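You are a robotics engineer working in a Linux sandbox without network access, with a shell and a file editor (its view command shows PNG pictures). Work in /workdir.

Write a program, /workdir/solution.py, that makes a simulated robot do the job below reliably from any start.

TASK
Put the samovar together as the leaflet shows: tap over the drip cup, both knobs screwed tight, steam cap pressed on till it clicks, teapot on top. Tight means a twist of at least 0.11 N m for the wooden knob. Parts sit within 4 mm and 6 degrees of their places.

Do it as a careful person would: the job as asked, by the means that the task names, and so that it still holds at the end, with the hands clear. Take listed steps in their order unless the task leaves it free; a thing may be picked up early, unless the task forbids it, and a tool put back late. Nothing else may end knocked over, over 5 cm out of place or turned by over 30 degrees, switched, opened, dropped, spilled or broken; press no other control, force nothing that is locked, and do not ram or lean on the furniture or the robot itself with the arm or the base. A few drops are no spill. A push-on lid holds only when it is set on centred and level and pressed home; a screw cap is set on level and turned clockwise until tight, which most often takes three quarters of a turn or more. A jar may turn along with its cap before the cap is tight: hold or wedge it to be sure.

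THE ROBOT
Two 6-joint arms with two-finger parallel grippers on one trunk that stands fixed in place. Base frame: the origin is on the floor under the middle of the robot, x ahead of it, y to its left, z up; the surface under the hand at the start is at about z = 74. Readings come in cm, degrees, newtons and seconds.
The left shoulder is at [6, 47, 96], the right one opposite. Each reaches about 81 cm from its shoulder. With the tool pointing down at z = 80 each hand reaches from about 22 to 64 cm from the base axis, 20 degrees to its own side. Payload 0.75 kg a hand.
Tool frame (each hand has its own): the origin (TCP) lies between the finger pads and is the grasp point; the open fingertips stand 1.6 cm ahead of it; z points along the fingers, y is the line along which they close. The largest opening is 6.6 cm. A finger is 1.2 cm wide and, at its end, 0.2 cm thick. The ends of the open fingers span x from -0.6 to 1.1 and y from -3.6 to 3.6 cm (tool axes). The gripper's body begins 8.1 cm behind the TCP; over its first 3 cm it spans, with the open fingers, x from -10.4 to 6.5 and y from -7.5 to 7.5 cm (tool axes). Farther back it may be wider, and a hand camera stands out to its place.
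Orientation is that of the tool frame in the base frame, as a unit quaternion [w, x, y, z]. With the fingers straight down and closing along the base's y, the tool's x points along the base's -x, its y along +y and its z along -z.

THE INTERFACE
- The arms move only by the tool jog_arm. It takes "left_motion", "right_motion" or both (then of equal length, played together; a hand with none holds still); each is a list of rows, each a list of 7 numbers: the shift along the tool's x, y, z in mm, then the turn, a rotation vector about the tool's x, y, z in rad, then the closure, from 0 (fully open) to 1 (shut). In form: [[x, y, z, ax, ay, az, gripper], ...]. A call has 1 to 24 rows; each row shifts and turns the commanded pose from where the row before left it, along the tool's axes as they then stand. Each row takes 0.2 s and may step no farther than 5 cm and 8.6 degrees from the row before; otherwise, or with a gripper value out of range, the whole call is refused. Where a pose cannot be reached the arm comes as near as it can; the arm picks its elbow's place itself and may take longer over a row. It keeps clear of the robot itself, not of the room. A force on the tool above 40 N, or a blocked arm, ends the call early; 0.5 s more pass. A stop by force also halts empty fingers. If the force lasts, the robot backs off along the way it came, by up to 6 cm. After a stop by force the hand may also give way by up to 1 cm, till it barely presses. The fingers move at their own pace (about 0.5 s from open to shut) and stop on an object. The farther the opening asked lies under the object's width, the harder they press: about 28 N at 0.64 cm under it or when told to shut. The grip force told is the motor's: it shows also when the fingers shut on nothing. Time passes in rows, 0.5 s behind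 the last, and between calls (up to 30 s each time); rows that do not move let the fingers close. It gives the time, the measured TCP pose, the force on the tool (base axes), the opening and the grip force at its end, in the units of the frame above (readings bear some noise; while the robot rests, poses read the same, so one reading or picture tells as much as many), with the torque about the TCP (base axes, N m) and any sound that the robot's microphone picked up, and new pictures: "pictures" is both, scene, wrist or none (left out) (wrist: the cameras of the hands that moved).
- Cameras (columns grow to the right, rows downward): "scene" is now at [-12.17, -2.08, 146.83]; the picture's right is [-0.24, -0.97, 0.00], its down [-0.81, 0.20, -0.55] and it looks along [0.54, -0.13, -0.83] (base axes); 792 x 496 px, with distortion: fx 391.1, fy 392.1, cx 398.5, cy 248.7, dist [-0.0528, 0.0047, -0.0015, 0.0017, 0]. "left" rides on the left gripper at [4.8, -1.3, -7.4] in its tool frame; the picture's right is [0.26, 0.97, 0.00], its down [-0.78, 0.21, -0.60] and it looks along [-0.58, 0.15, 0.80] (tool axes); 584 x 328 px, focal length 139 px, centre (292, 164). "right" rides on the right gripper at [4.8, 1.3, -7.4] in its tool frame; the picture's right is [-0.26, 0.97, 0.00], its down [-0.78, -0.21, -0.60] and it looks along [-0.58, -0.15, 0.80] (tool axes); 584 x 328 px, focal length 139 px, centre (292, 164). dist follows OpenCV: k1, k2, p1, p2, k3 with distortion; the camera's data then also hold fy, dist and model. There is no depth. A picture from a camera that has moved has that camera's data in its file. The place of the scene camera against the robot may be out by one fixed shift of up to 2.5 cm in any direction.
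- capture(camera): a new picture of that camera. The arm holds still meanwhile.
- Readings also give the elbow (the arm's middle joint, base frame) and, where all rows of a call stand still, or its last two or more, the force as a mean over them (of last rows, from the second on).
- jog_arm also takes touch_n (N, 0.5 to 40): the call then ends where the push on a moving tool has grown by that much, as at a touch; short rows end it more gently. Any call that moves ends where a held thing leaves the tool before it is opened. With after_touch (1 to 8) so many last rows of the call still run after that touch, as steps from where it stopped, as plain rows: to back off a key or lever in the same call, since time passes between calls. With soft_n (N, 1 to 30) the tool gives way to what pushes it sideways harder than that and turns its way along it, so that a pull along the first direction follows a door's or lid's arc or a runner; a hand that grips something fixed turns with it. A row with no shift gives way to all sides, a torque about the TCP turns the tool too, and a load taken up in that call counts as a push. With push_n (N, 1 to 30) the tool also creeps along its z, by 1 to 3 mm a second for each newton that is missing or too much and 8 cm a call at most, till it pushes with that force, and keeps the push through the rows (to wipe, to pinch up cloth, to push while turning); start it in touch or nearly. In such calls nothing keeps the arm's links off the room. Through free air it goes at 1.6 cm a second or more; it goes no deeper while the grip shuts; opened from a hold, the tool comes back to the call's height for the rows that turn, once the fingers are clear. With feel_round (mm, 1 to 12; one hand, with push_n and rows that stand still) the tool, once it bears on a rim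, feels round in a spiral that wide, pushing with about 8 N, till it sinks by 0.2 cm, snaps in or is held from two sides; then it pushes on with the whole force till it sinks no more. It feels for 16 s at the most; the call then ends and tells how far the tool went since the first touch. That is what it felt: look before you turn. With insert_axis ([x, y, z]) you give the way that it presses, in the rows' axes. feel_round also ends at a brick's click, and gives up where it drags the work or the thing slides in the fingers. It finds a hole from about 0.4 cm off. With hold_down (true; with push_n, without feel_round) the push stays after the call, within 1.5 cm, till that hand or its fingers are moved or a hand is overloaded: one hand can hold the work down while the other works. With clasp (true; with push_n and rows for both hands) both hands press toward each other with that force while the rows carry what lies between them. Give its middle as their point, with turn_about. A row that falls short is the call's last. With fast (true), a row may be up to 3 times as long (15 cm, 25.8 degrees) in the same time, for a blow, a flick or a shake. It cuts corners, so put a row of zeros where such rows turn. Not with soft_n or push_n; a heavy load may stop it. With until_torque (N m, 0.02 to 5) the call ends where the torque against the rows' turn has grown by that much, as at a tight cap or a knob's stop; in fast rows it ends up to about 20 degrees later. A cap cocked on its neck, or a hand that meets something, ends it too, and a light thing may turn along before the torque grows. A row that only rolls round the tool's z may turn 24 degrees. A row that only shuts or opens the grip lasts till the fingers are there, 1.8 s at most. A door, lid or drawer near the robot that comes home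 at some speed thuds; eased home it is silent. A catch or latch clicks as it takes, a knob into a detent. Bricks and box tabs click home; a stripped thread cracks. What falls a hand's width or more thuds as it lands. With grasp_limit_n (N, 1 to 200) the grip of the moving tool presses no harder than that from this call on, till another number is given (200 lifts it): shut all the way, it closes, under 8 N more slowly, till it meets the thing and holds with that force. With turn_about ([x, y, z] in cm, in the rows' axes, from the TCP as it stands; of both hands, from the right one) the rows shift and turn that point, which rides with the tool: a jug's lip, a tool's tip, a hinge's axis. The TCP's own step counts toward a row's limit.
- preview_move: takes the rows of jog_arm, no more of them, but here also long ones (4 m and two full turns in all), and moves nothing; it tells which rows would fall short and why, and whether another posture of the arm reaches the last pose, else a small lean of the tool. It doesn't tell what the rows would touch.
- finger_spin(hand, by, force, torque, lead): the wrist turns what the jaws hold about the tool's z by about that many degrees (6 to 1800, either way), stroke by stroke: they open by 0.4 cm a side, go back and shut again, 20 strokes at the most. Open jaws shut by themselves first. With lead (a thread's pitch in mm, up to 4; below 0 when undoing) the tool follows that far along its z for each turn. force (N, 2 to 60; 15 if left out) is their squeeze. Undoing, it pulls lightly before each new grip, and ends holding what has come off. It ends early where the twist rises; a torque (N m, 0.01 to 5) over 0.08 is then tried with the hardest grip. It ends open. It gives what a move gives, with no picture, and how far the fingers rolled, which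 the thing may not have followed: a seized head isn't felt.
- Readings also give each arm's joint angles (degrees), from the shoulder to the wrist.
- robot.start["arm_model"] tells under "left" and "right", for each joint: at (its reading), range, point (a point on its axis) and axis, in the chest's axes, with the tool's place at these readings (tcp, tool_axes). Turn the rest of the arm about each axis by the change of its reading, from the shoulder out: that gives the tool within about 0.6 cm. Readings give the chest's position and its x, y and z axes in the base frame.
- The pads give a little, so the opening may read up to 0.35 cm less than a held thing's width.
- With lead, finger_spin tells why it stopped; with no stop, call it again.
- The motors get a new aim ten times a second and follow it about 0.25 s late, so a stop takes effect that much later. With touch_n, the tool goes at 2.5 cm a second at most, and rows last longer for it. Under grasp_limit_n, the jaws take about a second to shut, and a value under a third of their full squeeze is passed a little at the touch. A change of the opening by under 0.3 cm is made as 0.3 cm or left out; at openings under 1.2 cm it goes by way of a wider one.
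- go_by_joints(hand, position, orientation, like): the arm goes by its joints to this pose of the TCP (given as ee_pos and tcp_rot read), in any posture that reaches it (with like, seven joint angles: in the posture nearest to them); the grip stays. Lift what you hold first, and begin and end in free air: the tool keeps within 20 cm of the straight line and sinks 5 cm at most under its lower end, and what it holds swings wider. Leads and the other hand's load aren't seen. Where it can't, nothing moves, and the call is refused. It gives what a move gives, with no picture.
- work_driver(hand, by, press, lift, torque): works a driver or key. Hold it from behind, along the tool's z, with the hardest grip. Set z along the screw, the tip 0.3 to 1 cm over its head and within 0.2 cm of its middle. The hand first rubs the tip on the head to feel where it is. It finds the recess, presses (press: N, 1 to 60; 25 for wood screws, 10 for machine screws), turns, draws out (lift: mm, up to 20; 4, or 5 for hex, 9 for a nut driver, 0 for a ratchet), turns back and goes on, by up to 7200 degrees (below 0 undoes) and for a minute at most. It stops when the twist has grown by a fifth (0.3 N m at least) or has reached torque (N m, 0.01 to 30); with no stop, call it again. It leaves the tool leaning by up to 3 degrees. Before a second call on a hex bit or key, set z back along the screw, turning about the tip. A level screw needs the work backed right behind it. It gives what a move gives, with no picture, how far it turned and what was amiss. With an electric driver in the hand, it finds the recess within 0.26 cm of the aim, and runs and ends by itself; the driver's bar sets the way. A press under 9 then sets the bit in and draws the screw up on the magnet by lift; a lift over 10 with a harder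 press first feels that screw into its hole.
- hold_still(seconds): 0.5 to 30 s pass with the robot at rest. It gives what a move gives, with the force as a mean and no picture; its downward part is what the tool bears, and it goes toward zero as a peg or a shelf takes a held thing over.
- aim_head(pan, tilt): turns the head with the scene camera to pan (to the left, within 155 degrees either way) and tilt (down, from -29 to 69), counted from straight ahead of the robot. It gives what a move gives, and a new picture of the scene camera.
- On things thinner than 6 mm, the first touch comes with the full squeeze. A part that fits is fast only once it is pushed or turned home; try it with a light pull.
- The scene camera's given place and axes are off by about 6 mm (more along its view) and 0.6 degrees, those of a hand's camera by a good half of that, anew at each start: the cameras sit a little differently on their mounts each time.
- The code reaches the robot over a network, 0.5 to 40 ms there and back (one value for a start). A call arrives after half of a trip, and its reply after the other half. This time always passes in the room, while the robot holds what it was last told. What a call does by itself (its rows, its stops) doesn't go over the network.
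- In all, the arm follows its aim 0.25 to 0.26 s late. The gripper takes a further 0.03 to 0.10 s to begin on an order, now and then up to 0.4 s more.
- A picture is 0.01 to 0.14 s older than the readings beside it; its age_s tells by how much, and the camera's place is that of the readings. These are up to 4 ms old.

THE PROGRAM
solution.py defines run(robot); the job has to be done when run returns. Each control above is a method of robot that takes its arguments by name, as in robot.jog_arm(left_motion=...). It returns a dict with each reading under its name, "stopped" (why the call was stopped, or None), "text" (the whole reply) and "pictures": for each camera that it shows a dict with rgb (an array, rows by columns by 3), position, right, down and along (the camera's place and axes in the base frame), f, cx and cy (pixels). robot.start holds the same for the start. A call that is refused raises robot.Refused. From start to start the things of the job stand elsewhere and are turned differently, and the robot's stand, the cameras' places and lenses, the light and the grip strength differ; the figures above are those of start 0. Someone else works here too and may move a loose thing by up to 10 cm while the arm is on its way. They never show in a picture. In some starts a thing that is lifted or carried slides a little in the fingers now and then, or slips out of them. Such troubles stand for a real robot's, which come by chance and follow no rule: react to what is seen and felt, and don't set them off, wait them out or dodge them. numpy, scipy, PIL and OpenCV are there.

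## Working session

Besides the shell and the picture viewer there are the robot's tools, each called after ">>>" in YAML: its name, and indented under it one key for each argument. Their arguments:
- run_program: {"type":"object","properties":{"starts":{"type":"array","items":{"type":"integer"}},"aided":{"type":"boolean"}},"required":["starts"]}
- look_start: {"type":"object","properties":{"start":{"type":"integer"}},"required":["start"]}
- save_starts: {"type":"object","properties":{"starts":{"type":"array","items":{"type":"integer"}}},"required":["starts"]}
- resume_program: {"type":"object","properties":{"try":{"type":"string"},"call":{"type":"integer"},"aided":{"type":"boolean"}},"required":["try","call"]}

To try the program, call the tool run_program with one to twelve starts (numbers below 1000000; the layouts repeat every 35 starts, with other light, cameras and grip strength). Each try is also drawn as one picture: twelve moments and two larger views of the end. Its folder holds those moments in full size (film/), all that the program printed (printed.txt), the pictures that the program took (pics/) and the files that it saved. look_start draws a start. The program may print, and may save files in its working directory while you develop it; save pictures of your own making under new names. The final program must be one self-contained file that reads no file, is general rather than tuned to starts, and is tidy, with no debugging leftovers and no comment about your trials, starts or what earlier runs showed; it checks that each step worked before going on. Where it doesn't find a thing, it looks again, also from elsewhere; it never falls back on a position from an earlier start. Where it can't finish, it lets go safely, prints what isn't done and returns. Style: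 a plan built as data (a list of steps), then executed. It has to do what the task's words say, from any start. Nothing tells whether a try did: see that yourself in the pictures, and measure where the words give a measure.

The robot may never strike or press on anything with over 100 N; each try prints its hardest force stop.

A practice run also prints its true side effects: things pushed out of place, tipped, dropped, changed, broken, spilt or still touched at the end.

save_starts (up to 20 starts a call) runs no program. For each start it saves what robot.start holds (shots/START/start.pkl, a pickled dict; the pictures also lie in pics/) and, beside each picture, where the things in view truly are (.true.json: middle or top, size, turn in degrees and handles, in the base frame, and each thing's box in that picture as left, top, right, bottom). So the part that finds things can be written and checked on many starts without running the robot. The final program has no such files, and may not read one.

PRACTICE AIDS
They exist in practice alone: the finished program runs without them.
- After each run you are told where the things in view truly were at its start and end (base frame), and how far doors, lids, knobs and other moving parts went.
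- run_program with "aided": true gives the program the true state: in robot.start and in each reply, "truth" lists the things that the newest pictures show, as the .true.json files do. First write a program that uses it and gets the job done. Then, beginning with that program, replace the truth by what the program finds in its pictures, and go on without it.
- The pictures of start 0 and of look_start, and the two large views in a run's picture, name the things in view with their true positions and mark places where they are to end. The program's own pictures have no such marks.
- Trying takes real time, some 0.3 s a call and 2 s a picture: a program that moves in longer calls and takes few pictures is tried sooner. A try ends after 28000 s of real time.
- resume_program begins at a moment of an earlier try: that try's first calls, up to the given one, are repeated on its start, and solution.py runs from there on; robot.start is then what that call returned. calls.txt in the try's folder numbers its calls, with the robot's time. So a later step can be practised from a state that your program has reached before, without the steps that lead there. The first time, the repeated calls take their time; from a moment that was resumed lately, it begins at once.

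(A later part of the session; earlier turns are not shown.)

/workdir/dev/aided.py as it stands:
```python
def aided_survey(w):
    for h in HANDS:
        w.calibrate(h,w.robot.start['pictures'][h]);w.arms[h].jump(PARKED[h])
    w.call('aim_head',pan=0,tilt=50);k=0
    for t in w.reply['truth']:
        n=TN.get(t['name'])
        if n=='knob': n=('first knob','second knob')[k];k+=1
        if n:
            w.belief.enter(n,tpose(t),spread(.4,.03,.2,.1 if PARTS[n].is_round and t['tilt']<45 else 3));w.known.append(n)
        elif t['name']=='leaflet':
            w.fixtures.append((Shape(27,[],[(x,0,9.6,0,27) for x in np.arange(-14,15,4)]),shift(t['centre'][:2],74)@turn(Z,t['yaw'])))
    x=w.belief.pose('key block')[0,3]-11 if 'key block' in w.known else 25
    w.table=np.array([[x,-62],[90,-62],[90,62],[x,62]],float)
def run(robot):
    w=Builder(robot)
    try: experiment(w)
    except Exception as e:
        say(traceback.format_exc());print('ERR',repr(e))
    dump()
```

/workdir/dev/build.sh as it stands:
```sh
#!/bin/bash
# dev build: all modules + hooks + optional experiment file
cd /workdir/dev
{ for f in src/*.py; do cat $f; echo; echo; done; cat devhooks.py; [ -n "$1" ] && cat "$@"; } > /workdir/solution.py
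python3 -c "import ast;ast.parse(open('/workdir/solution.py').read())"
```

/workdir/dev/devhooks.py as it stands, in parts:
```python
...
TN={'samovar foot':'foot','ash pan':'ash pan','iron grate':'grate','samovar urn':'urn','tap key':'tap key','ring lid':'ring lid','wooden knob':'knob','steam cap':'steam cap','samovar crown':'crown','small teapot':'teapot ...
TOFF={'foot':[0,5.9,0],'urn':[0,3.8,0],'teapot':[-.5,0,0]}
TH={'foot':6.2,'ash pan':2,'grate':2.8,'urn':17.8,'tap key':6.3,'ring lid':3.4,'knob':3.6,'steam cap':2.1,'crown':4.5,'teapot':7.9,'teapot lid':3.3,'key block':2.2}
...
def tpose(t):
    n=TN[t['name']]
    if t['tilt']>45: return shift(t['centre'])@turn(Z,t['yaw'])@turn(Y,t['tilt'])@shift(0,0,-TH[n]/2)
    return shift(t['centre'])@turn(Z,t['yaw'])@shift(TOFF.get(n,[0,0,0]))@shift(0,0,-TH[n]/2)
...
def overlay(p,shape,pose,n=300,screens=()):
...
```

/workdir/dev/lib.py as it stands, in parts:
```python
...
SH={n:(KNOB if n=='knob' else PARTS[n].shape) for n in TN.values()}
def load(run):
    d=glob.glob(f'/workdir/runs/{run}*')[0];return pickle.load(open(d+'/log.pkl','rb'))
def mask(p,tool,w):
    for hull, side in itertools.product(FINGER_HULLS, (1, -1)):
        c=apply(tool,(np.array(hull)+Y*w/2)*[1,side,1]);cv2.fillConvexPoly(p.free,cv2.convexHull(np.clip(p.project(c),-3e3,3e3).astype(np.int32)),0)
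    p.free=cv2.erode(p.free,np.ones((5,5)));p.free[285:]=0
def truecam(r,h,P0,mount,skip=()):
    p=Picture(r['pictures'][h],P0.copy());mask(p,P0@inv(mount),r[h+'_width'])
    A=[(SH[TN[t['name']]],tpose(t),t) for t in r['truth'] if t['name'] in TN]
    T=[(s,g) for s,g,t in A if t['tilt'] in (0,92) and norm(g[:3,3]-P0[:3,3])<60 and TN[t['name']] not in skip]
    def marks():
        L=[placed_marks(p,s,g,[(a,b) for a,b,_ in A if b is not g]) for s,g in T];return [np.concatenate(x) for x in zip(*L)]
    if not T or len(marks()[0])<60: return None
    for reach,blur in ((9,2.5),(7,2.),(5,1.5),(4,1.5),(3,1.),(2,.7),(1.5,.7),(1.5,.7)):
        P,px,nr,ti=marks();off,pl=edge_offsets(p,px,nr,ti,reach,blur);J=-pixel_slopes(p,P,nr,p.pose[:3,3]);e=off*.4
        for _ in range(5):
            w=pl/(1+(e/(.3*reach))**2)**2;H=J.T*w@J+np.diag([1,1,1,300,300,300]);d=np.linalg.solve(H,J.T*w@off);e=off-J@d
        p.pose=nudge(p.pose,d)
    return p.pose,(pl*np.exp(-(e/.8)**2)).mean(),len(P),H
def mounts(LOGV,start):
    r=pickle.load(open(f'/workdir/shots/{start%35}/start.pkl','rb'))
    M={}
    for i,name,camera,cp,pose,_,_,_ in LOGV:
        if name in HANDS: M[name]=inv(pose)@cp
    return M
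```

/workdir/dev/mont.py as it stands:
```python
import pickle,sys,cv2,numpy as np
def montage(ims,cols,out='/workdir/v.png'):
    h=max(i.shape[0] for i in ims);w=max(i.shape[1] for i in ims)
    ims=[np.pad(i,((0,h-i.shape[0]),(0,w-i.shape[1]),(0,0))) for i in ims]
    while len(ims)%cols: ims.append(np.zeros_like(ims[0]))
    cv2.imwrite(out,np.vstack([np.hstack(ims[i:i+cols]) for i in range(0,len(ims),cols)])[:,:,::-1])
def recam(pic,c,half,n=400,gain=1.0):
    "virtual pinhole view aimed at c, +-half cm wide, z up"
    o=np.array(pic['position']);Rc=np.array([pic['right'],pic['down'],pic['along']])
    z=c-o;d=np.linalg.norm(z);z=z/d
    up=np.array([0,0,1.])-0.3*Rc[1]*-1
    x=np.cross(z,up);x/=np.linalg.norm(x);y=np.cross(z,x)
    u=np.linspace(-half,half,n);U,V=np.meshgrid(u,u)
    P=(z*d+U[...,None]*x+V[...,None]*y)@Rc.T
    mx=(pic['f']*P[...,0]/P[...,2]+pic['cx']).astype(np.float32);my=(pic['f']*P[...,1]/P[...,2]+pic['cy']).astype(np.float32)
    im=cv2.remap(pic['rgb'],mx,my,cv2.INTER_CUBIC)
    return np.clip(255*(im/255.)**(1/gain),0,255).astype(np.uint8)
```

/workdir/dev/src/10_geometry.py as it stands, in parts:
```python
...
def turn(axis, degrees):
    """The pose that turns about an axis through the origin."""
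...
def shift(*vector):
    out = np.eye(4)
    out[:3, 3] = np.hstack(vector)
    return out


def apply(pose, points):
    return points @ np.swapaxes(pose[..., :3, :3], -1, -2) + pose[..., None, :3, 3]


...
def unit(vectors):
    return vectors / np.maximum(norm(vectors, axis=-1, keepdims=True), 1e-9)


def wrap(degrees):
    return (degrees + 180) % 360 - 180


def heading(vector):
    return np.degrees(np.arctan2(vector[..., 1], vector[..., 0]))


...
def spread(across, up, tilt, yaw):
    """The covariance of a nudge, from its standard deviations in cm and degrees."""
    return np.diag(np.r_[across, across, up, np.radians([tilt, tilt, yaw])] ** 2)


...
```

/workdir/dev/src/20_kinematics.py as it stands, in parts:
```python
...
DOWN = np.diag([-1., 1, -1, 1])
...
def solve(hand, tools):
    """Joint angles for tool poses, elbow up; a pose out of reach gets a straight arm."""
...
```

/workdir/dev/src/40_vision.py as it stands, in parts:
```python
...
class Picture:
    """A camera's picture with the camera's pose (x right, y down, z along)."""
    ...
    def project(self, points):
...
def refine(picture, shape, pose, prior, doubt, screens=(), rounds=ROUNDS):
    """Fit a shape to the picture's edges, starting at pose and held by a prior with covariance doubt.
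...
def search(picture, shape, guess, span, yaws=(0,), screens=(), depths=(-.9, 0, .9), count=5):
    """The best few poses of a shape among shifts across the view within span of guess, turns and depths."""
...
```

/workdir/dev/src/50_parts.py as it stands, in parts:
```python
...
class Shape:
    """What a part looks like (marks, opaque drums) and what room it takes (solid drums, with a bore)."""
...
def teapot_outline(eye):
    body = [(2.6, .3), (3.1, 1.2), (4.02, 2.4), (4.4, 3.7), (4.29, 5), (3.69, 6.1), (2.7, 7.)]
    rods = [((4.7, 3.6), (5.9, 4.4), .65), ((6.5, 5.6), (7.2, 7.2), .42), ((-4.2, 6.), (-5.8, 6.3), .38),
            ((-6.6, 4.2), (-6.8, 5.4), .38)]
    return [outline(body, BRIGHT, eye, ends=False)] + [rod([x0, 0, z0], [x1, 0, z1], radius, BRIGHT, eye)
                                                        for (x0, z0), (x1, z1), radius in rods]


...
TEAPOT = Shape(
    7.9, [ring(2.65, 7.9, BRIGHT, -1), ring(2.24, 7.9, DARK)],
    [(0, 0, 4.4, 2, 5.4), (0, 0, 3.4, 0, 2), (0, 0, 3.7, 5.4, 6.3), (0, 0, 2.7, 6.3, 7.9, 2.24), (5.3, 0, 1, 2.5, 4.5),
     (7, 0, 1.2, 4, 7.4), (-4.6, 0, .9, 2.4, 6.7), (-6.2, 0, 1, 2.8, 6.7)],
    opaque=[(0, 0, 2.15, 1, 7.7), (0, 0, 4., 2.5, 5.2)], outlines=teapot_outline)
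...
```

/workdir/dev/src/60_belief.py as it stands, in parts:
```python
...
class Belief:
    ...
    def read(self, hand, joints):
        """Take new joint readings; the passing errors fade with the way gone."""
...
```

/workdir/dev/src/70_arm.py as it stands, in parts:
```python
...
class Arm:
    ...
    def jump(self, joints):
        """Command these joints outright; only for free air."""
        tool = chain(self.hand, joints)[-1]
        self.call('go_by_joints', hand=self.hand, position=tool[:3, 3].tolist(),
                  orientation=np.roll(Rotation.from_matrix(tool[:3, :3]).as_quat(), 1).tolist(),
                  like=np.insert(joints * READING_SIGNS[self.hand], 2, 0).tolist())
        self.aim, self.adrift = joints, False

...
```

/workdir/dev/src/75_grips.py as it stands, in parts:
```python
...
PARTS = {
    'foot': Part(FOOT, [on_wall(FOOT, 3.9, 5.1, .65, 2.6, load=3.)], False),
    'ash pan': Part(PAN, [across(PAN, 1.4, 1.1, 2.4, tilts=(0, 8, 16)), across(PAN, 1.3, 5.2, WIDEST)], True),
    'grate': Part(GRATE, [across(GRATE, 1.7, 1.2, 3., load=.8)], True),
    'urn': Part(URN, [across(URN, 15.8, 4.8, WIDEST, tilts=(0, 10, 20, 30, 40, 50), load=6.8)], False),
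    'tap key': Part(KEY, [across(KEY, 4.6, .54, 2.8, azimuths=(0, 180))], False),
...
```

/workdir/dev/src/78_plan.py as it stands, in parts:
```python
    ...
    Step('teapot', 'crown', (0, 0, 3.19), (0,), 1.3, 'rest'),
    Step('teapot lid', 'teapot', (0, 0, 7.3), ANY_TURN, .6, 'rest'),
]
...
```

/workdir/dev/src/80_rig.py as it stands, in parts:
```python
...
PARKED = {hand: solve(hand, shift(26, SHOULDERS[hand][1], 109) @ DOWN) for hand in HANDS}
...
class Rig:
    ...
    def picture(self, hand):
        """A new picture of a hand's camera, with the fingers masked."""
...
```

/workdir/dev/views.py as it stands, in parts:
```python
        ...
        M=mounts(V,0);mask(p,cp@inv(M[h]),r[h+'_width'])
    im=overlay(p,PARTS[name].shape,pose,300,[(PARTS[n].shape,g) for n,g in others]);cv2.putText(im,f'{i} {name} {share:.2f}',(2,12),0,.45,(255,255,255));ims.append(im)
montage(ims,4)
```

```bash
cd /workdir/dev; python3 - <<'EOF'
exec(open('lib.py').read())
L,V=load('021');ims=[]
for i,n in ((993,'teapot'),(1002,'teapot'),(1016,'teapot'),(1042,'teapot'),(1064,'teapot'),(1064,'teapot lid'),(1081,'teapot'),(987,'crown')):
    v=[v for v in V if v[0]==i and v[1]==n][-1];_,name,camera,cp,pose,others,good,share=v;h=camera.split()[0];r=L[i-1][2]
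    p=Picture(r['pictures'][h],cp);mask(p,cp@inv(mounts(V,0)[h]),r[h+'_width'])
    im=overlay(p,PARTS[name].shape,pose,300,[(PARTS[n].shape,g) for n,g in others]);cv2.putText(im,f'{i} {name} {share:.2f}',(2,12),0,.45,(255,255,255));ims.append(im)
montage(ims,4)
EOF
```

```text
(no output)
```

View /workdir/v.png

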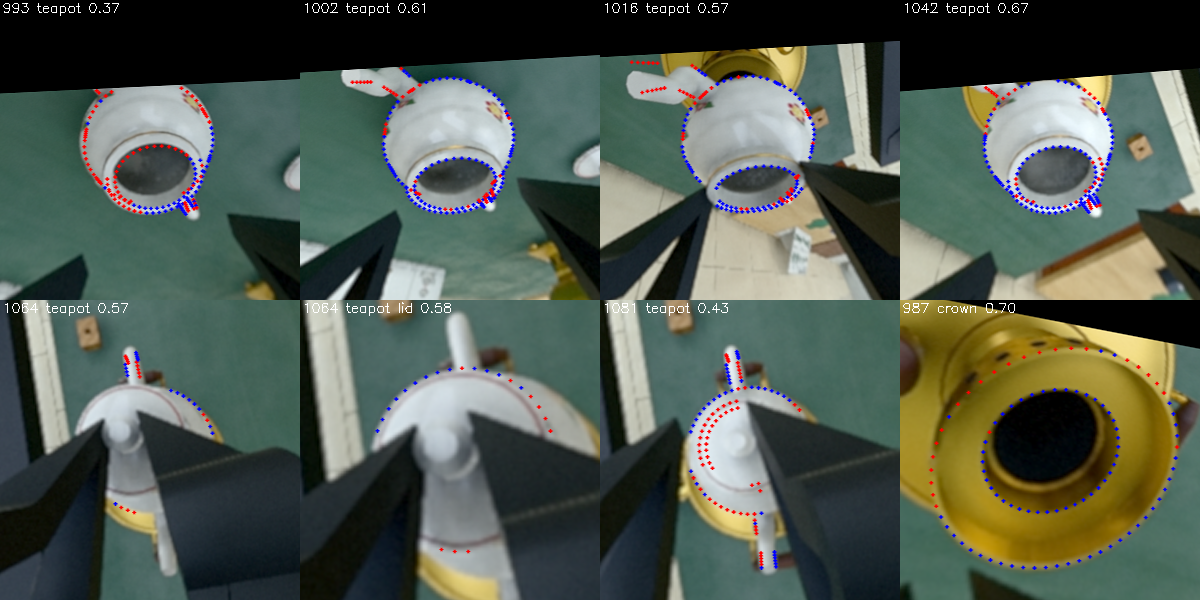

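```bash
cd /workdir/dev; cat > t1.py <<'EOF'
exec(open('lib.py').read())
import json
BODY=Shape(7.9,TEAPOT.edges,[tuple(d) for d in TEAPOT.solid],TEAPOT.opaque,lambda eye:teapot_outline(eye)[:1])
out=[]
for n in range(35):
    s=pickle.load(open(f'/workdir/shots/{n}/start.pkl','rb'));T=json.load(open(f'/workdir/shots/{n}/pics/000_scene.true.json'))['things']
    p=Picture(s['pictures']['scene']);A=[(SH[TN[t['name']]],tpose(t),t) for t in T if t['name'] in TN]
    tp=[a for a in A if a[2]['name']=='small teapot']
    if not tp: continue
    # local camera error from the neighbours
    errs=[]
    for sh,g,t in A:
        if t['name'] in ('samovar crown','small teapot lid','ring lid','iron grate','ash pan'):
            q=[refine(p,sh,c,g,spread(3,.01,.1,.1)) for c in search(p,sh,g,3.5,depths=(0,))];q=max(q,key=lambda f:f[2])
            if q[2]>.55: errs.append(q[0][:2,3]-g[:2,3])
    if len(errs)<2: continue
    e=np.median(errs,0);sh,g,t=tp[0];g0=shift(e,0)@shift(t['centre'][:2],74)@turn(Z,t['yaw'])
    q=max([refine(p,BODY,c,g0,spread(3,.01,.1,.1)) for c in search(p,BODY,g0,1.5,depths=(0,))],key=lambda f:f[2])
    out.append((t['yaw'],*(inv(g0)@q[0])[:2,3],q[2]))
out=np.array(out);print(np.median(out,0));print(out[np.argsort(out[:,0])][::2].round(2).tolist())
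EOF
python3 t1.py
```

```text
[-65.    -0.09  -0.08   0.4 ]
[[-179.0, -0.07, -0.28, 0.43], [-171.0, -0.15, 0.15, 0.4], [-137.0, -0.27, -0.48, 0.5], [-106.0, -0.33, -0.12, 0.51], [-104.0, 0.22, -0.14, 0.28], [-88.0, -0.12, 0.07, 0.39], [-77.0, -0.22, 0.0, 0.43], [-74.0, -0.16, -0.09, 0.37], [-70.0, -0.01, -0.37, 0.44], [-55.0, -0.48, 0.12, 0.46], [-48.0, 0.16, -0.11, 0.4], [-33.0, -0.63, 0.06, 0.48], [0.0, -0.11, -0.03, 0.33], [78.0, -0.15, 0.32, 0.37], [105.0, 0.34, -0.08, 0.41], [112.0, 0.01, 0.22, 0.3], [156.0, 0.3, -0.36, 0.54], [179.0, -0.09, -0.44, 0.45]]
```

```bash
cd /workdir/dev; cat > t2.py <<'EOF'
exec(open('lib.py').read())
BODY=Shape(7.9,TEAPOT.edges,[tuple(d) for d in TEAPOT.solid],TEAPOT.opaque,lambda eye:teapot_outline(eye)[:1])
C=[]
for run in ('021','019'):
    L,V=load(run)
    for v in V:
        if v[1]=='teapot' and v[7]>.45:
            eye=apply(inv(v[4]),v[3][None,:3,3])[0];C.append((abs(unit(eye-[0,0,5])[1])/norm(eye)**.5,run,v,L[v[0]-1][2]))
C.sort(key=lambda c:-c[0]);ims=[]
for sc,run,v,r in C[:6]:
    h=v[2].split()[0];p=Picture(r['pictures'][h],v[3]);t=[t for t in r['truth'] if t['name']=='small teapot'][0]
    g=refine(p,BODY,v[4],v[4],spread(1,.05,.2,.01))[0]
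    u,z=np.meshgrid(np.linspace(-10,10,400),np.linspace(10,-1,220))
    im=cv2.remap(p.rgb,p.project(apply(g,np.stack([u,0*u,z],-1).reshape(-1,3))).reshape(220,400,2).astype(np.float32),None,cv2.INTER_CUBIC).clip(0,255).astype(np.uint8)
    for x in range(-9,10):
        for zz in range(0,10): cv2.circle(im,(int((x+10)*19.95),int((10-zz)*19.9)),1,(255,0,0) if x%5 or zz%5 else (0,0,255),-1)
    cv2.putText(im,f"{v[0]} {apply(inv(g),v[3][None,:3,3])[0].round()} dyaw {wrap(t['yaw']-heading(g[:3,0])):.0f}",(2,12),0,.45,(255,255,0));ims.append(im)
cv2.imwrite('/workdir/v.png',np.vstack([np.hstack(ims[:3]),np.hstack(ims[3:6])])[...,::-1])
EOF
python3 t2.py
```

```text
(no output)
```

View /workdir/v.png

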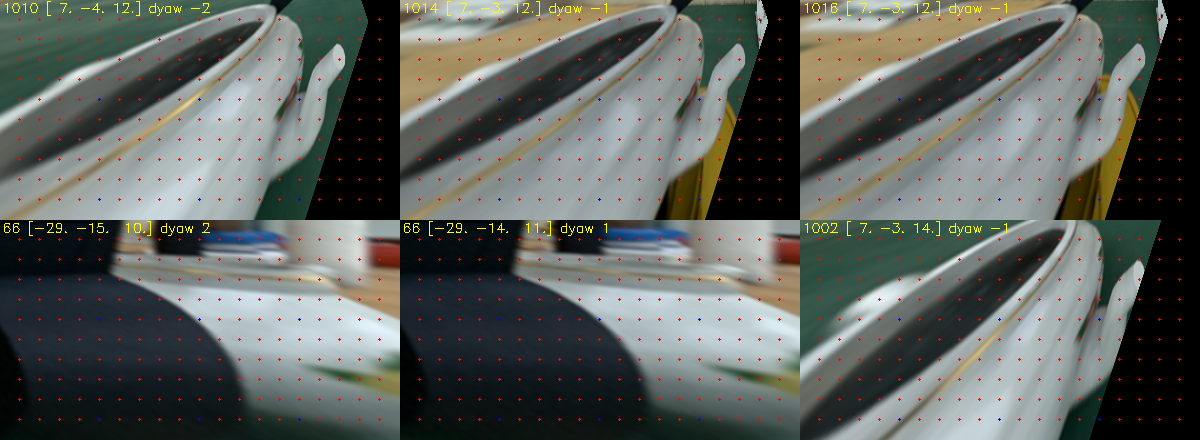

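```bash
cd /workdir/dev; cat > e9.py <<'EOF'
def experiment(w):
    aided_survey(w)
    for h,s in (('left',1),('right',-1)):
        for x,y,z in ((33,18,99),(44,36,101)):
            q=solve(h,shift(x,s*y,z)@DOWN);w.arms[h].jump(q);w.picture(h)
        w.arms[h].jump(PARKED[h])
EOF
./build.sh aided.py e9.py
```

```text
(no output)
```

>>> run_program:
  starts: [35,40,43,49,53,54,59,64,66,67]
  aided: true

```text
start 35: the program ran to its end; ended at 13 s after 13 calls; force stops 0; side effects: none; picture: runs/022_start35/film.png
truly, at the start (base frame, cm): samovar foot middle [43.6, -3.5, 77.1], turned -94.0 degrees; ash pan middle [33.3, -16.9, 75.0], turned 45.0 degrees; iron grate middle [34.0, -26.5, 75.4], turned -90.0 degrees; samovar urn middle [64.2, 21.5, 82.9], turned 72.0 degrees; ring lid middle [49.3, -22.4, 75.7], turned -106.0 degrees; samovar crown middle [54.1, -45.6, 76.2], turned -54.0 degrees; small teapot middle [36.0, -52.8, 77.9], turned -168.0 degrees; small teapot lid middle [24.9, -34.7, 75.6], turned 122.0 degrees; tap key middle [39.6, 27.8, 77.1], turned 55.0 degrees; wooden knob middle [33.3, 9.0, 75.2], turned 133.0 degrees; wooden knob middle [26.3, -10.9, 75.2], turned 72.0 degrees; steam cap middle [62.4, -2.8, 75.0], turned 96.0 degrees; leaflet middle [75.5, -28.9, 87.3], turned -91.0 degrees; key block middle [30.0, 31.0, 75.1], turned -90.0 degrees
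truly, at the end (base frame, cm): samovar foot middle [43.6, -3.5, 77.1], turned -94.0 degrees; ash pan middle [33.3, -16.9, 75.0], turned 45.0 degrees; iron grate middle [34.0, -26.5, 75.4], turned -90.0 degrees; samovar urn middle [64.2, 21.5, 82.9], turned 72.0 degrees; ring lid middle [49.3, -22.4, 75.7], turned -106.0 degrees; samovar crown middle [54.1, -45.6, 76.2], turned -54.0 degrees; small teapot middle [36.0, -52.8, 77.9], turned -168.0 degrees; small teapot lid middle [24.9, -34.7, 75.6], turned 122.0 degrees; tap key middle [39.6, 27.8, 77.1], turned 55.0 degrees; wooden knob middle [33.3, 9.0, 75.2], turned 133.0 degrees; wooden knob middle [26.3, -10.9, 75.2], turned 72.0 degrees; steam cap middle [62.4, -2.8, 75.0], turned 96.0 degrees; key block middle [30.0, 31.0, 75.1], turned -90.0 degrees

start 40: the program ran to its end; ended at 14 s after 13 calls; force stops 0; side effects: none; picture: runs/022_start40/film.png
truly, at the start (base frame, cm): samovar foot middle [46.5, 1.3, 77.1], turned -85.0 degrees; ash pan middle [26.0, -23.1, 75.0], turned 78.0 degrees; iron grate middle [37.3, -23.8, 75.4], turned -71.0 degrees; samovar urn middle [69.0, 26.7, 82.9], turned 148.0 degrees; ring lid middle [55.6, -19.4, 75.7], turned -99.0 degrees; samovar crown middle [52.2, -39.5, 76.2], turned -47.0 degrees; small teapot middle [36.1, -41.7, 77.9], turned -131.0 degrees; small teapot lid middle [28.4, -3.5, 75.6], turned -112.0 degrees; tap key middle [39.4, 15.4, 77.1], turned -49.0 degrees; wooden knob middle [31.7, 13.0, 75.2], turned -119.0 degrees; wooden knob middle [25.8, -12.1, 75.2], turned -147.0 degrees; steam cap middle [25.5, 24.1, 75.0], turned 178.0 degrees; key block middle [30.0, 36.0, 75.1], turned -90.0 degrees; leaflet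 middle [78.4, -22.4, 87.3], turned -90.0 degrees
truly, at the end (base frame, cm): samovar foot middle [46.5, 1.3, 77.1], turned -85.0 degrees; ash pan middle [26.0, -23.1, 75.0], turned 78.0 degrees; iron grate middle [37.3, -23.8, 75.4], turned -71.0 degrees; samovar urn middle [69.0, 26.7, 82.9], turned 148.0 degrees; ring lid middle [55.6, -19.4, 75.7], turned -99.0 degrees; samovar crown middle [52.2, -39.5, 76.2], turned -47.0 degrees; small teapot middle [36.1, -41.7, 77.9], turned -131.0 degrees; small teapot lid middle [28.4, -3.5, 75.6], turned -112.0 degrees; tap key middle [39.4, 15.4, 77.1], turned -49.0 degrees; wooden knob middle [31.7, 13.0, 75.2], turned -119.0 degrees; wooden knob middle [25.8, -12.1, 75.2], turned -147.0 degrees; steam cap middle [25.5, 24.1, 75.0], turned 178.0 degrees; key block middle [30.0, 36.0, 75.1], turned -90.0 degrees

start 43: the program ran to its end; ended at 13 s after 13 calls; force stops 0; side effects: none; picture: runs/022_start43/film.png
truly, at the start (base frame, cm): samovar foot middle [64.0, 14.4, 77.1], turned 123.0 degrees; ash pan middle [38.7, -34.0, 75.0], turned 58.0 degrees; iron grate middle [43.0, 3.8, 75.4], turned 151.0 degrees; samovar urn middle [69.0, 45.3, 82.9], turned -163.0 degrees; ring lid middle [67.5, -12.2, 75.7], turned 94.0 degrees; samovar crown middle [61.7, -38.5, 76.2], turned 4.0 degrees; small teapot middle [48.7, -38.9, 77.9], turned -90.0 degrees; small teapot lid middle [43.9, -11.9, 75.6], turned 16.0 degrees; tap key middle [49.6, 50.0, 77.1], turned -4.0 degrees; wooden knob middle [32.9, -12.7, 75.2], turned -60.0 degrees; wooden knob middle [42.4, 28.3, 75.2], turned 92.0 degrees; steam cap middle [40.2, -4.5, 75.0], turned 54.0 degrees; key block middle [40.0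, 41.0, 75.1], turned -90.0 degrees
truly, at the end (base frame, cm): samovar foot middle [64.0, 14.4, 77.1], turned 123.0 degrees; ash pan middle [38.7, -34.0, 75.0], turned 58.0 degrees; iron grate middle [43.0, 3.8, 75.4], turned 151.0 degrees; samovar urn middle [69.0, 45.3, 82.9], turned -163.0 degrees; ring lid middle [67.5, -12.2, 75.7], turned 94.0 degrees; samovar crown middle [61.7, -38.5, 76.2], turned 4.0 degrees; small teapot middle [48.7, -38.9, 77.9], turned -90.0 degrees; small teapot lid middle [43.9, -11.9, 75.6], turned 16.0 degrees; tap key middle [49.6, 50.0, 77.1], turned -4.0 degrees; wooden knob middle [32.9, -12.7, 75.2], turned -60.0 degrees; wooden knob middle [42.4, 28.3, 75.2], turned 92.0 degrees; steam cap middle [40.2, -4.5, 75.0], turned 54.0 degrees; key block middle [40.0, 41.0, 75.1], turned -90.0 degrees

start 49: the program ran to its end; ended at 14 s after 13 calls; force stops 0; side effects: none; picture: runs/022_start49/film.png
truly, at the start (base frame, cm): samovar foot middle [38.1, 11.0, 77.1], turned -90.0 degrees; ash pan middle [29.9, -2.9, 75.0], turned -68.0 degrees; iron grate middle [31.7, -13.6, 75.4], turned 68.0 degrees; samovar urn middle [61.2, 35.9, 82.9], turned 148.0 degrees; ring lid middle [48.6, -7.8, 75.7], turned -83.0 degrees; samovar crown middle [48.0, -25.4, 76.2], turned 157.0 degrees; small teapot middle [28.5, -36.4, 77.9], turned -48.0 degrees; small teapot lid middle [20.8, -3.9, 75.6], turned 18.0 degrees; tap key middle [35.1, 52.1, 77.1], turned -88.0 degrees; wooden knob middle [56.3, 12.0, 75.2], turned 180.0 degrees; wooden knob middle [31.3, 31.5, 75.2], turned -166.0 degrees; steam cap middle [32.8, 21.0, 75.0], turned -91.0 degrees; key block middle [25.0, 46.0, 75.1], turned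 -90.0 degrees; leaflet middle [71.6, -17.9, 87.3], turned -82.0 degrees
truly, at the end (base frame, cm): samovar foot middle [38.1, 11.0, 77.1], turned -90.0 degrees; ash pan middle [29.9, -2.9, 75.0], turned -68.0 degrees; iron grate middle [31.7, -13.6, 75.4], turned 68.0 degrees; samovar urn middle [61.2, 35.9, 82.9], turned 148.0 degrees; ring lid middle [48.6, -7.8, 75.7], turned -83.0 degrees; samovar crown middle [48.0, -25.4, 76.2], turned 157.0 degrees; small teapot middle [28.5, -36.4, 77.9], turned -48.0 degrees; small teapot lid middle [20.8, -3.9, 75.6], turned 18.0 degrees; tap key middle [35.1, 52.1, 77.1], turned -88.0 degrees; wooden knob middle [56.3, 12.0, 75.2], turned 180.0 degrees; wooden knob middle [31.3, 31.5, 75.2], turned -166.0 degrees; steam cap middle [32.8, 21.0, 75.0], turned -91.0 degrees; key block middle [25.0, 46.0, 75.1], turned -90.0 degrees

start 53: the program ran to its end; ended at 14 s after 13 calls; force stops 0; side effects: none; picture: runs/022_start53/film.png
truly, at the start (base frame, cm): samovar foot middle [43.6, -3.2, 77.1], turned -86.0 degrees; ash pan middle [37.1, -16.1, 75.0], turned -86.0 degrees; iron grate middle [33.7, -25.3, 75.4], turned -96.0 degrees; samovar urn middle [58.6, 23.1, 82.9], turned -76.0 degrees; ring lid middle [52.9, -23.7, 75.7], turned 58.0 degrees; samovar crown middle [57.1, -49.2, 76.2], turned 19.0 degrees; small teapot middle [36.5, -45.6, 77.9], turned -137.0 degrees; small teapot lid middle [24.7, -26.3, 75.6], turned 157.0 degrees; tap key middle [21.6, 12.3, 77.1], turned -61.0 degrees; wooden knob middle [38.7, 33.4, 75.2], turned 100.0 degrees; wooden knob middle [27.3, -14.7, 75.2], turned 94.0 degrees; steam cap middle [31.6, -32.9, 75.0], turned -116.0 degrees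; key block middle [30.0, 31.0, 75.1], turned -90.0 degrees
truly, at the end (base frame, cm): samovar foot middle [43.6, -3.2, 77.1], turned -86.0 degrees; ash pan middle [37.1, -16.1, 75.0], turned -86.0 degrees; iron grate middle [33.7, -25.3, 75.4], turned -96.0 degrees; samovar urn middle [58.6, 23.1, 82.9], turned -76.0 degrees; ring lid middle [52.9, -23.7, 75.7], turned 58.0 degrees; samovar crown middle [57.1, -49.2, 76.2], turned 19.0 degrees; small teapot middle [36.5, -45.6, 77.9], turned -137.0 degrees; small teapot lid middle [24.7, -26.3, 75.6], turned 157.0 degrees; tap key middle [21.6, 12.3, 77.1], turned -61.0 degrees; wooden knob middle [38.7, 33.4, 75.2], turned 100.0 degrees; wooden knob middle [27.3, -14.7, 75.2], turned 94.0 degrees; steam cap middle [31.6, -32.9, 75.0], turned -116.0 degrees; key block middle [30.0, 31.0, 75.1], turned -90.0 degrees

start 54: the program ran to its end; ended at 14 s after 13 calls; force stops 0; side effects: none; picture: runs/022_start54/film.png
truly, at the start (base frame, cm): samovar foot middle [53.3, 12.2, 77.1], turned -85.0 degrees; ash pan middle [35.5, 3.3, 75.0], turned -70.0 degrees; iron grate middle [39.7, -7.3, 75.4], turned -92.0 degrees; samovar urn middle [57.6, 38.2, 82.9], turned 158.0 degrees; ring lid middle [57.5, -9.1, 75.7], turned -180.0 degrees; samovar crown middle [61.5, -27.6, 76.2], turned 67.0 degrees; small teapot middle [44.5, -28.2, 77.9], turned -46.0 degrees; small teapot lid middle [30.3, -26.4, 75.6], turned -104.0 degrees; tap key middle [35.1, 30.1, 77.1], turned 48.0 degrees; wooden knob middle [32.1, -15.4, 75.2], turned 168.0 degrees; wooden knob middle [38.3, 37.3, 75.2], turned -75.0 degrees; steam cap middle [45.2, -15.0, 75.0], turned -37.0 degrees; key block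 middle [35.0, 46.0, 75.1], turned -90.0 degrees
truly, at the end (base frame, cm): samovar foot middle [53.3, 12.2, 77.1], turned -85.0 degrees; ash pan middle [35.5, 3.3, 75.0], turned -70.0 degrees; iron grate middle [39.7, -7.3, 75.4], turned -92.0 degrees; samovar urn middle [57.6, 38.2, 82.9], turned 158.0 degrees; ring lid middle [57.5, -9.1, 75.7], turned -180.0 degrees; samovar crown middle [61.5, -27.6, 76.2], turned 67.0 degrees; small teapot middle [44.5, -28.2, 77.9], turned -46.0 degrees; small teapot lid middle [30.3, -26.4, 75.6], turned -104.0 degrees; tap key middle [35.1, 30.1, 77.1], turned 48.0 degrees; wooden knob middle [32.1, -15.4, 75.2], turned 168.0 degrees; wooden knob middle [38.3, 37.3, 75.2], turned -75.0 degrees; steam cap middle [45.2, -15.0, 75.0], turned -37.0 degrees; key block middle [35.0, 46.0, 75.1], turned -90.0 degrees

start 59: the program ran to its end; ended at 14 s after 13 calls; force stops 0; side effects: none; picture: runs/022_start59/film.png
truly, at the start (base frame, cm): samovar foot middle [60.3, 19.0, 77.1], turned 63.0 degrees; ash pan middle [30.6, 26.0, 75.0], turned -165.0 degrees; iron grate middle [22.5, -11.5, 75.4], turned -88.0 degrees; samovar urn middle [56.7, 46.3, 82.9], turned 168.0 degrees; ring lid middle [47.1, -14.2, 75.7], turned 178.0 degrees; samovar crown middle [50.4, -35.6, 76.2], turned -145.0 degrees; small teapot middle [34.4, -36.2, 77.9], turned -70.0 degrees; small teapot lid middle [30.7, -12.3, 75.6], turned -8.0 degrees; tap key middle [27.0, 35.0, 77.1], turned 16.0 degrees; wooden knob middle [37.5, 15.2, 75.2], turned 84.0 degrees; wooden knob middle [21.7, 53.8, 75.2], turned 175.0 degrees; steam cap middle [33.2, 3.1, 75.0], turned -158.0 degrees; key block middle [25.0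, 46.0, 75.1], turned -90.0 degrees; leaflet middle [73.1, -17.6, 87.3], turned -96.0 degrees
truly, at the end (base frame, cm): samovar foot middle [60.3, 19.0, 77.1], turned 63.0 degrees; ash pan middle [30.6, 26.0, 75.0], turned -165.0 degrees; iron grate middle [22.5, -11.5, 75.4], turned -88.0 degrees; samovar urn middle [56.7, 46.3, 82.9], turned 168.0 degrees; ring lid middle [47.1, -14.2, 75.7], turned 178.0 degrees; samovar crown middle [50.4, -35.6, 76.2], turned -145.0 degrees; small teapot middle [34.4, -36.2, 77.9], turned -70.0 degrees; small teapot lid middle [30.7, -12.3, 75.6], turned -8.0 degrees; tap key middle [27.0, 35.0, 77.1], turned 16.0 degrees; wooden knob middle [37.5, 15.2, 75.2], turned 84.0 degrees; wooden knob middle [21.7, 53.8, 75.2], turned 175.0 degrees; steam cap middle [33.2, 3.1, 75.0], turned -158.0 degrees; key block middle [25.0, 46.0, 75.1], turned -90.0 degrees

start 64: the program ran to its end; ended at 14 s after 13 calls; force stops 0; side effects: none; picture: runs/022_start64/film.png
truly, at the start (base frame, cm): samovar foot middle [52.5, 2.1, 77.1], turned 91.0 degrees; ash pan middle [23.0, 6.0, 75.0], turned -118.0 degrees; iron grate middle [31.9, -4.0, 75.4], turned 104.0 degrees; samovar urn middle [60.0, 27.5, 82.9], turned 156.0 degrees; ring lid middle [37.1, -21.2, 75.7], turned -93.0 degrees; samovar crown middle [53.3, -34.9, 76.2], turned -109.0 degrees; small teapot middle [38.3, -47.7, 77.9], turned 75.0 degrees; small teapot lid middle [21.5, -18.5, 75.6], turned -102.0 degrees; tap key middle [30.9, 34.2, 77.1], turned 82.0 degrees; wooden knob middle [29.8, 23.3, 75.2], turned -165.0 degrees; wooden knob middle [31.5, 8.0, 75.2], turned -140.0 degrees; steam cap middle [28.7, -32.6, 75.0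], turned -15.0 degrees; key block middle [25.0, 36.0, 75.1], turned -90.0 degrees
truly, at the end (base frame, cm): samovar foot middle [52.5, 2.1, 77.1], turned 91.0 degrees; ash pan middle [23.0, 6.0, 75.0], turned -118.0 degrees; iron grate middle [31.9, -4.0, 75.4], turned 104.0 degrees; samovar urn middle [60.0, 27.5, 82.9], turned 156.0 degrees; ring lid middle [37.1, -21.2, 75.7], turned -93.0 degrees; samovar crown middle [53.3, -34.9, 76.2], turned -109.0 degrees; small teapot middle [38.3, -47.7, 77.9], turned 75.0 degrees; small teapot lid middle [21.5, -18.5, 75.6], turned -102.0 degrees; tap key middle [30.9, 34.2, 77.1], turned 82.0 degrees; wooden knob middle [29.8, 23.3, 75.2], turned -165.0 degrees; wooden knob middle [31.5, 8.0, 75.2], turned -140.0 degrees; steam cap middle [28.7, -32.6, 75.0], turned -15.0 degrees; key block middle [25.0, 36.0, 75.1], turned -90.0 degrees

start 66: the program ran to its end; ended at 14 s after 13 calls; force stops 0; side effects: none; picture: runs/022_start66/film.png
truly, at the start (base frame, cm): samovar foot middle [71.2, 16.1, 77.1], turned 85.0 degrees; ash pan middle [50.0, 13.5, 75.0], turned 149.0 degrees; iron grate middle [32.2, -5.9, 75.4], turned 81.0 degrees; samovar urn middle [49.9, 41.7, 82.9], turned -176.0 degrees; ring lid middle [51.0, -4.7, 75.7], turned -90.0 degrees; samovar crown middle [55.9, -20.9, 76.2], turned -71.0 degrees; small teapot middle [31.8, -17.2, 77.9], turned -171.0 degrees; small teapot lid middle [31.6, 2.8, 75.6], turned 82.0 degrees; tap key middle [43.4, 58.0, 77.1], turned 8.0 degrees; wooden knob middle [25.8, 22.4, 75.2], turned -176.0 degrees; wooden knob middle [31.3, 12.8, 75.2], turned 161.0 degrees; steam cap middle [45.1, 22.9, 75.0], turned 94.0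 degrees; key block middle [30.0, 51.0, 75.1], turned -90.0 degrees
truly, at the end (base frame, cm): samovar foot middle [71.2, 16.1, 77.1], turned 85.0 degrees; ash pan middle [50.0, 13.5, 75.0], turned 149.0 degrees; iron grate middle [32.2, -5.9, 75.4], turned 81.0 degrees; samovar urn middle [49.9, 41.7, 82.9], turned -176.0 degrees; ring lid middle [51.0, -4.7, 75.7], turned -90.0 degrees; samovar crown middle [55.9, -20.9, 76.2], turned -71.0 degrees; small teapot middle [31.8, -17.2, 77.9], turned -171.0 degrees; small teapot lid middle [31.6, 2.8, 75.6], turned 82.0 degrees; tap key middle [43.4, 58.0, 77.1], turned 8.0 degrees; wooden knob middle [25.8, 22.4, 75.2], turned -176.0 degrees; wooden knob middle [31.3, 12.8, 75.2], turned 161.0 degrees; steam cap middle [45.1, 22.9, 75.0], turned 94.0 degrees; key block middle [30.0, 51.0, 75.1], turned -90.0 degrees

start 67: the program ran to its end; ended at 14 s after 13 calls; force stops 0; side effects: none; picture: runs/022_start67/film.png
truly, at the start (base frame, cm): samovar foot middle [44.8, -3.7, 77.1], turned 12.0 degrees; ash pan middle [28.5, -18.2, 75.0], turned -145.0 degrees; iron grate middle [36.4, -29.4, 75.4], turned -125.0 degrees; samovar urn middle [54.9, 29.0, 82.9], turned -162.0 degrees; ring lid middle [57.1, -32.0, 75.7], turned -21.0 degrees; samovar crown middle [60.4, -51.8, 76.2], turned -70.0 degrees; small teapot middle [43.7, -54.3, 77.9], turned -106.0 degrees; small teapot lid middle [32.2, -45.1, 75.6], turned -101.0 degrees; tap key middle [31.8, 9.7, 77.1], turned -109.0 degrees; wooden knob middle [56.6, -2.6, 75.2], turned 65.0 degrees; wooden knob middle [66.6, -15.4, 75.2], turned -85.0 degrees; steam cap middle [59.2, -14.0, 75.0], turned -40.0 degrees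; key block middle [35.0, 26.0, 75.1], turned -90.0 degrees
truly, at the end (base frame, cm): samovar foot middle [44.8, -3.7, 77.1], turned 12.0 degrees; ash pan middle [28.5, -18.2, 75.0], turned -145.0 degrees; iron grate middle [36.4, -29.4, 75.4], turned -125.0 degrees; samovar urn middle [54.9, 29.0, 82.9], turned -162.0 degrees; ring lid middle [57.1, -32.0, 75.7], turned -21.0 degrees; samovar crown middle [60.4, -51.8, 76.2], turned -70.0 degrees; small teapot middle [43.7, -54.3, 77.9], turned -106.0 degrees; small teapot lid middle [32.2, -45.1, 75.6], turned -101.0 degrees; tap key middle [31.8, 9.7, 77.1], turned -109.0 degrees; wooden knob middle [56.6, -2.6, 75.2], turned 65.0 degrees; wooden knob middle [66.6, -15.4, 75.2], turned -85.0 degrees; steam cap middle [59.2, -14.0, 75.0], turned -40.0 degrees; key block middle [35.0, 26.0, 75.1], turned -90.0 degrees
```

```bash
cd /workdir; ls runs | tail -11 | tr '\n' ' '
```

```text
021_start2 022_start35 022_start40 022_start43 022_start49 022_start53 022_start54 022_start59 022_start64 022_start66 022_start67 
```

```bash
cd /workdir/dev
python3 - <<'EOF'
exec(open('lib.py').read())
ims=[]
for n in (49,64,43,67):
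    L,V=load(f'022_start{n}');ims.append(cv2.resize(L[2][2]['pictures']['scene']['rgb'][90:370,110:690],None,fx=1.2,fy=1.2,interpolation=cv2.INTER_CUBIC))
L,V=load('022_start64');W=[cv2.resize(list(l[2]['pictures'].values())[0]['rgb'],(696,391)) for l in L if l[0]=='capture']
cv2.imwrite('/workdir/v.png',np.vstack([np.hstack(ims[:2]),np.hstack(ims[2:]),np.hstack([W[0],W[2]])])[...,::-1])
print({k:v for k,v in L[2][2]['pictures']['scene'].items() if k!='rgb'})
EOF
```

```text
{'position': array([-11.02,  -0.01, 147.84]), 'right': array([-0., -1.,  0.]), 'down': array([-0.77,  0.  , -0.64]), 'along': array([ 0.64, -0.  , -0.77]), 'f': 351.8, 'cx': 398.5, 'cy': 248.7, 'fy': 352.6, 'dist': array([-0.05,  0.  , -0.  ,  0.  ,  0.  ]), 'model': 'radial', 'age_s': 0.032}
```

View /workdir/v.png

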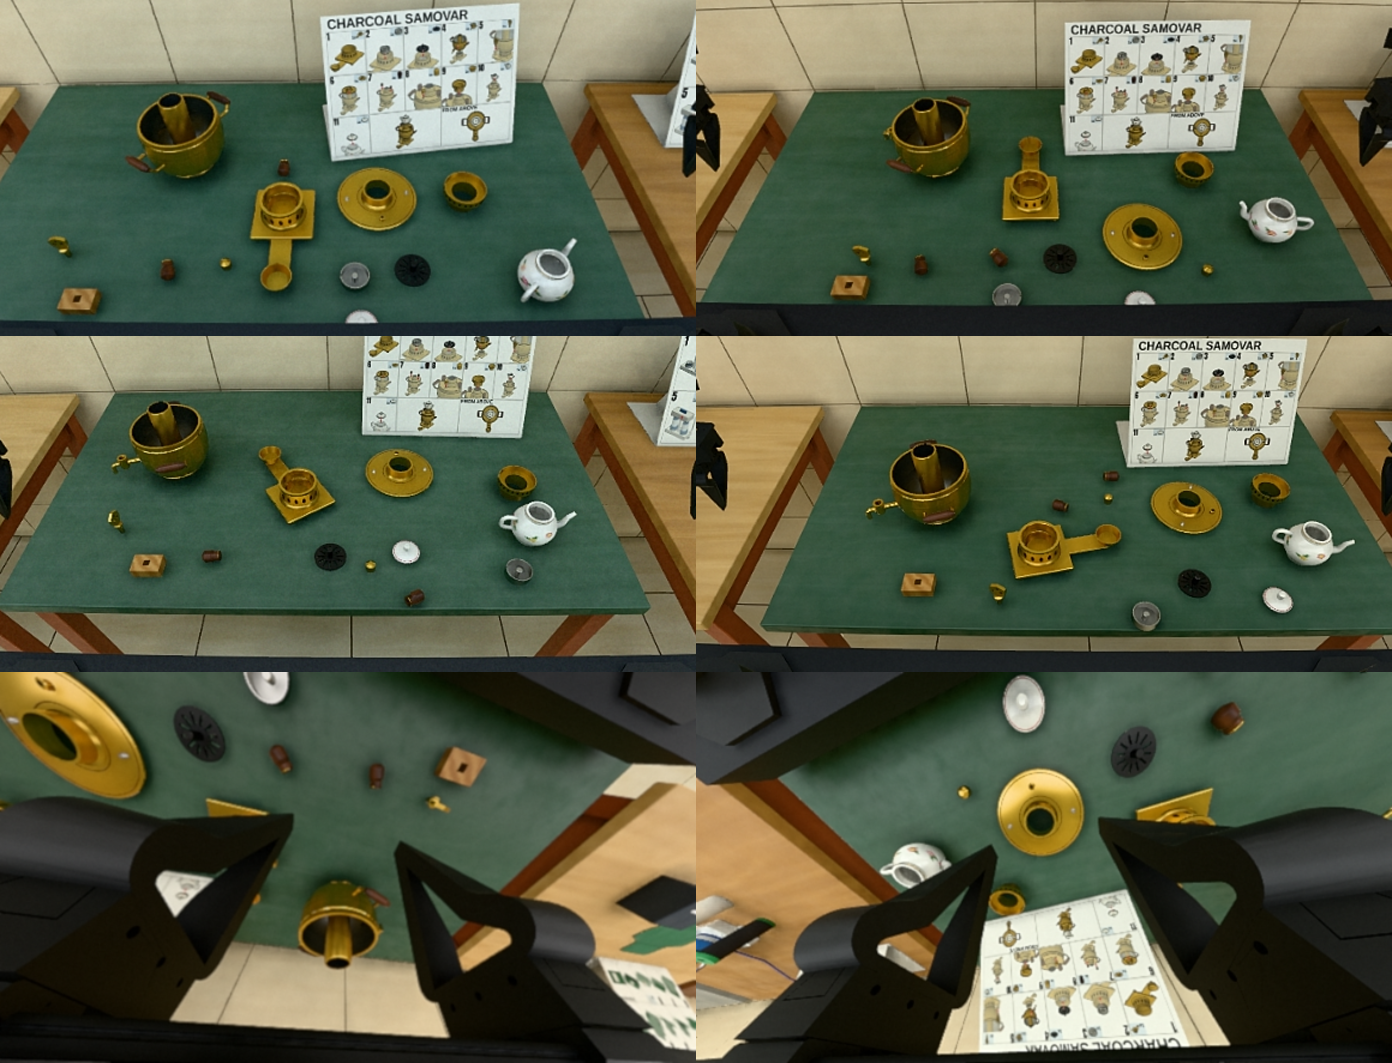

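```bash
cd /workdir/dev; sed -i "s/'teapot':\[-.5,0,0\]/'teapot':[-.1,0,0]/" devhooks.py; cat > t3.py <<'EOF'
exec(open('lib.py').read())
def sil(p,shape,pose):
    m=np.zeros(p.free.shape,np.uint8);a=np.linspace(0,6.28,16)
    for x,y,r,lo,hi,_ in shape.solid:
        P=np.array([(x+r*np.cos(t),y+r*np.sin(t),z) for t in a for z in (lo,hi)])
        cv2.fillConvexPoly(m,cv2.convexHull(np.rint(p.project(apply(pose,P))*8).astype(np.int32)),1,8,3)
    return m
S={};E=[]
for n in (35,40,43,49,53,54,59,64,66,67):
    L,V=load(f'022_start{n}');r=L[2][2];p=Picture(r['pictures']['scene']);rgb=cv2.GaussianBlur(p.rgb,(0,0),.6)
    g=(rgb[...,1]>1.25*rgb[...,0]+2)&(rgb[...,1]>rgb[...,2]);tab=np.median(rgb[g],0)
    f=np.log((rgb+4)/(tab+4));F=np.stack([f[...,0]-f[...,1],f[...,2]-f[...,1],f[...,1]],-1);e=[]
    for t in r['truth']:
        if t['name'] not in TN: continue
        sh=SH[TN[t['name']]];G=tpose(t)
        q=max([refine(p,sh,c,G,spread(3,.01,.1,.1)) for c in search(p,sh,G,3.5,depths=(0,))],key=lambda f:f[2])
        if q[2]>.4: e.append(q[0][:2,3]-G[:2,3])
        m=cv2.erode(sil(p,sh,q[0]),np.ones((3,3)))>0;S.setdefault(TN[t['name']],[]).append(F[m]);S.setdefault('~'+TN[t['name']],[]).append(q[2])
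    S.setdefault('table',[]).append(F[g][::50]);print(n,tab,np.median(e,0),r['pictures']['scene']['f'])
for k,v in S.items():
    if k[0]!='~': print(k.ljust(11),*np.percentile(np.vstack(v),[10,50,90],0).T,np.round(np.percentile(S.get('~'+k,[0]),[0,50]),2))
EOF
python3 t3.py
```

```text
35 [51.84 84.58 67.85] [ 0.86 -0.75] 390.8
40 [39.74 67.9  53.23] [-0.46 -0.7 ] 414.3
43 [55.89 87.09 68.86] [-0.66 -0.57] 359.4
49 [47.6  81.92 67.42] [-0.22  1.41] 379.6
53 [49.54 80.95 64.74] [ 0.45 -0.24] 438.7
54 [47.67 78.84 57.74] [-2.18 -0.52] 342.8
59 [41.39 67.47 47.83] [-2.31  0.87] 378.0
64 [44.43 72.43 51.21] [0.88 0.43] 351.8
66 [47.83 76.44 53.75] [-0.62  0.56] 342.7
67 [48.51 77.64 55.41] [-0.89 -1.43] 359.7
foot        [0.43 0.73 0.88] [-2.39 -1.56 -0.63] [-0.43  0.14  0.41] [0.6  0.72]
ash pan     [-0.25  0.42  0.46] [-0.14  0.15  0.21] [-0.69  0.03  0.26] [0.44 0.56]
grate       [0.01 0.23 0.42] [-0.16 -0.01  0.16] [-1.76 -1.3  -1.02] [0.56 0.94]
urn         [0.13 0.57 0.78] [-2.2  -0.99 -0.23] [-1.53 -0.37  0.11] [0.49 0.6 ]
ring lid    [0.52 0.69 0.74] [-1.89 -1.39 -0.75] [-0.32  0.3   0.42] [0.44 0.59]
crown       [0.24 0.6  0.81] [-2.33 -1.64 -0.92] [-0.86 -0.32  0.19] [0.72 0.79]
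teapot      [0.21 0.42 0.46] [0.04 0.18 0.25] [-0.07  0.72  0.99] [0.38 0.46]
teapot lid  [0.36 0.44 0.48] [0.18 0.23 0.32] [-0.72  0.86  0.99] [0.27 0.61]
tap key     [0.36 0.57 0.7 ] [-2.08 -1.16 -0.39] [-0.62 -0.18  0.57] [0.59 0.72]
knob        [0.43 0.84 0.99] [-0.83 -0.45 -0.07] [-1.11 -0.75 -0.39] [0.42 0.79]
steam cap   [0.23 0.55 0.64] [-1.42 -0.8  -0.46] [-0.62  0.2   0.64] [0.4  0.64]
key block   [0.45 0.73 0.81] [-1.26 -0.45 -0.26] [-0.53  0.25  0.46] [0.92 0.98]
table       [-0.07  0.01  0.09] [-0.09  0.01  0.06] [-0.83 -0.    0.09] [0. 0.]
```

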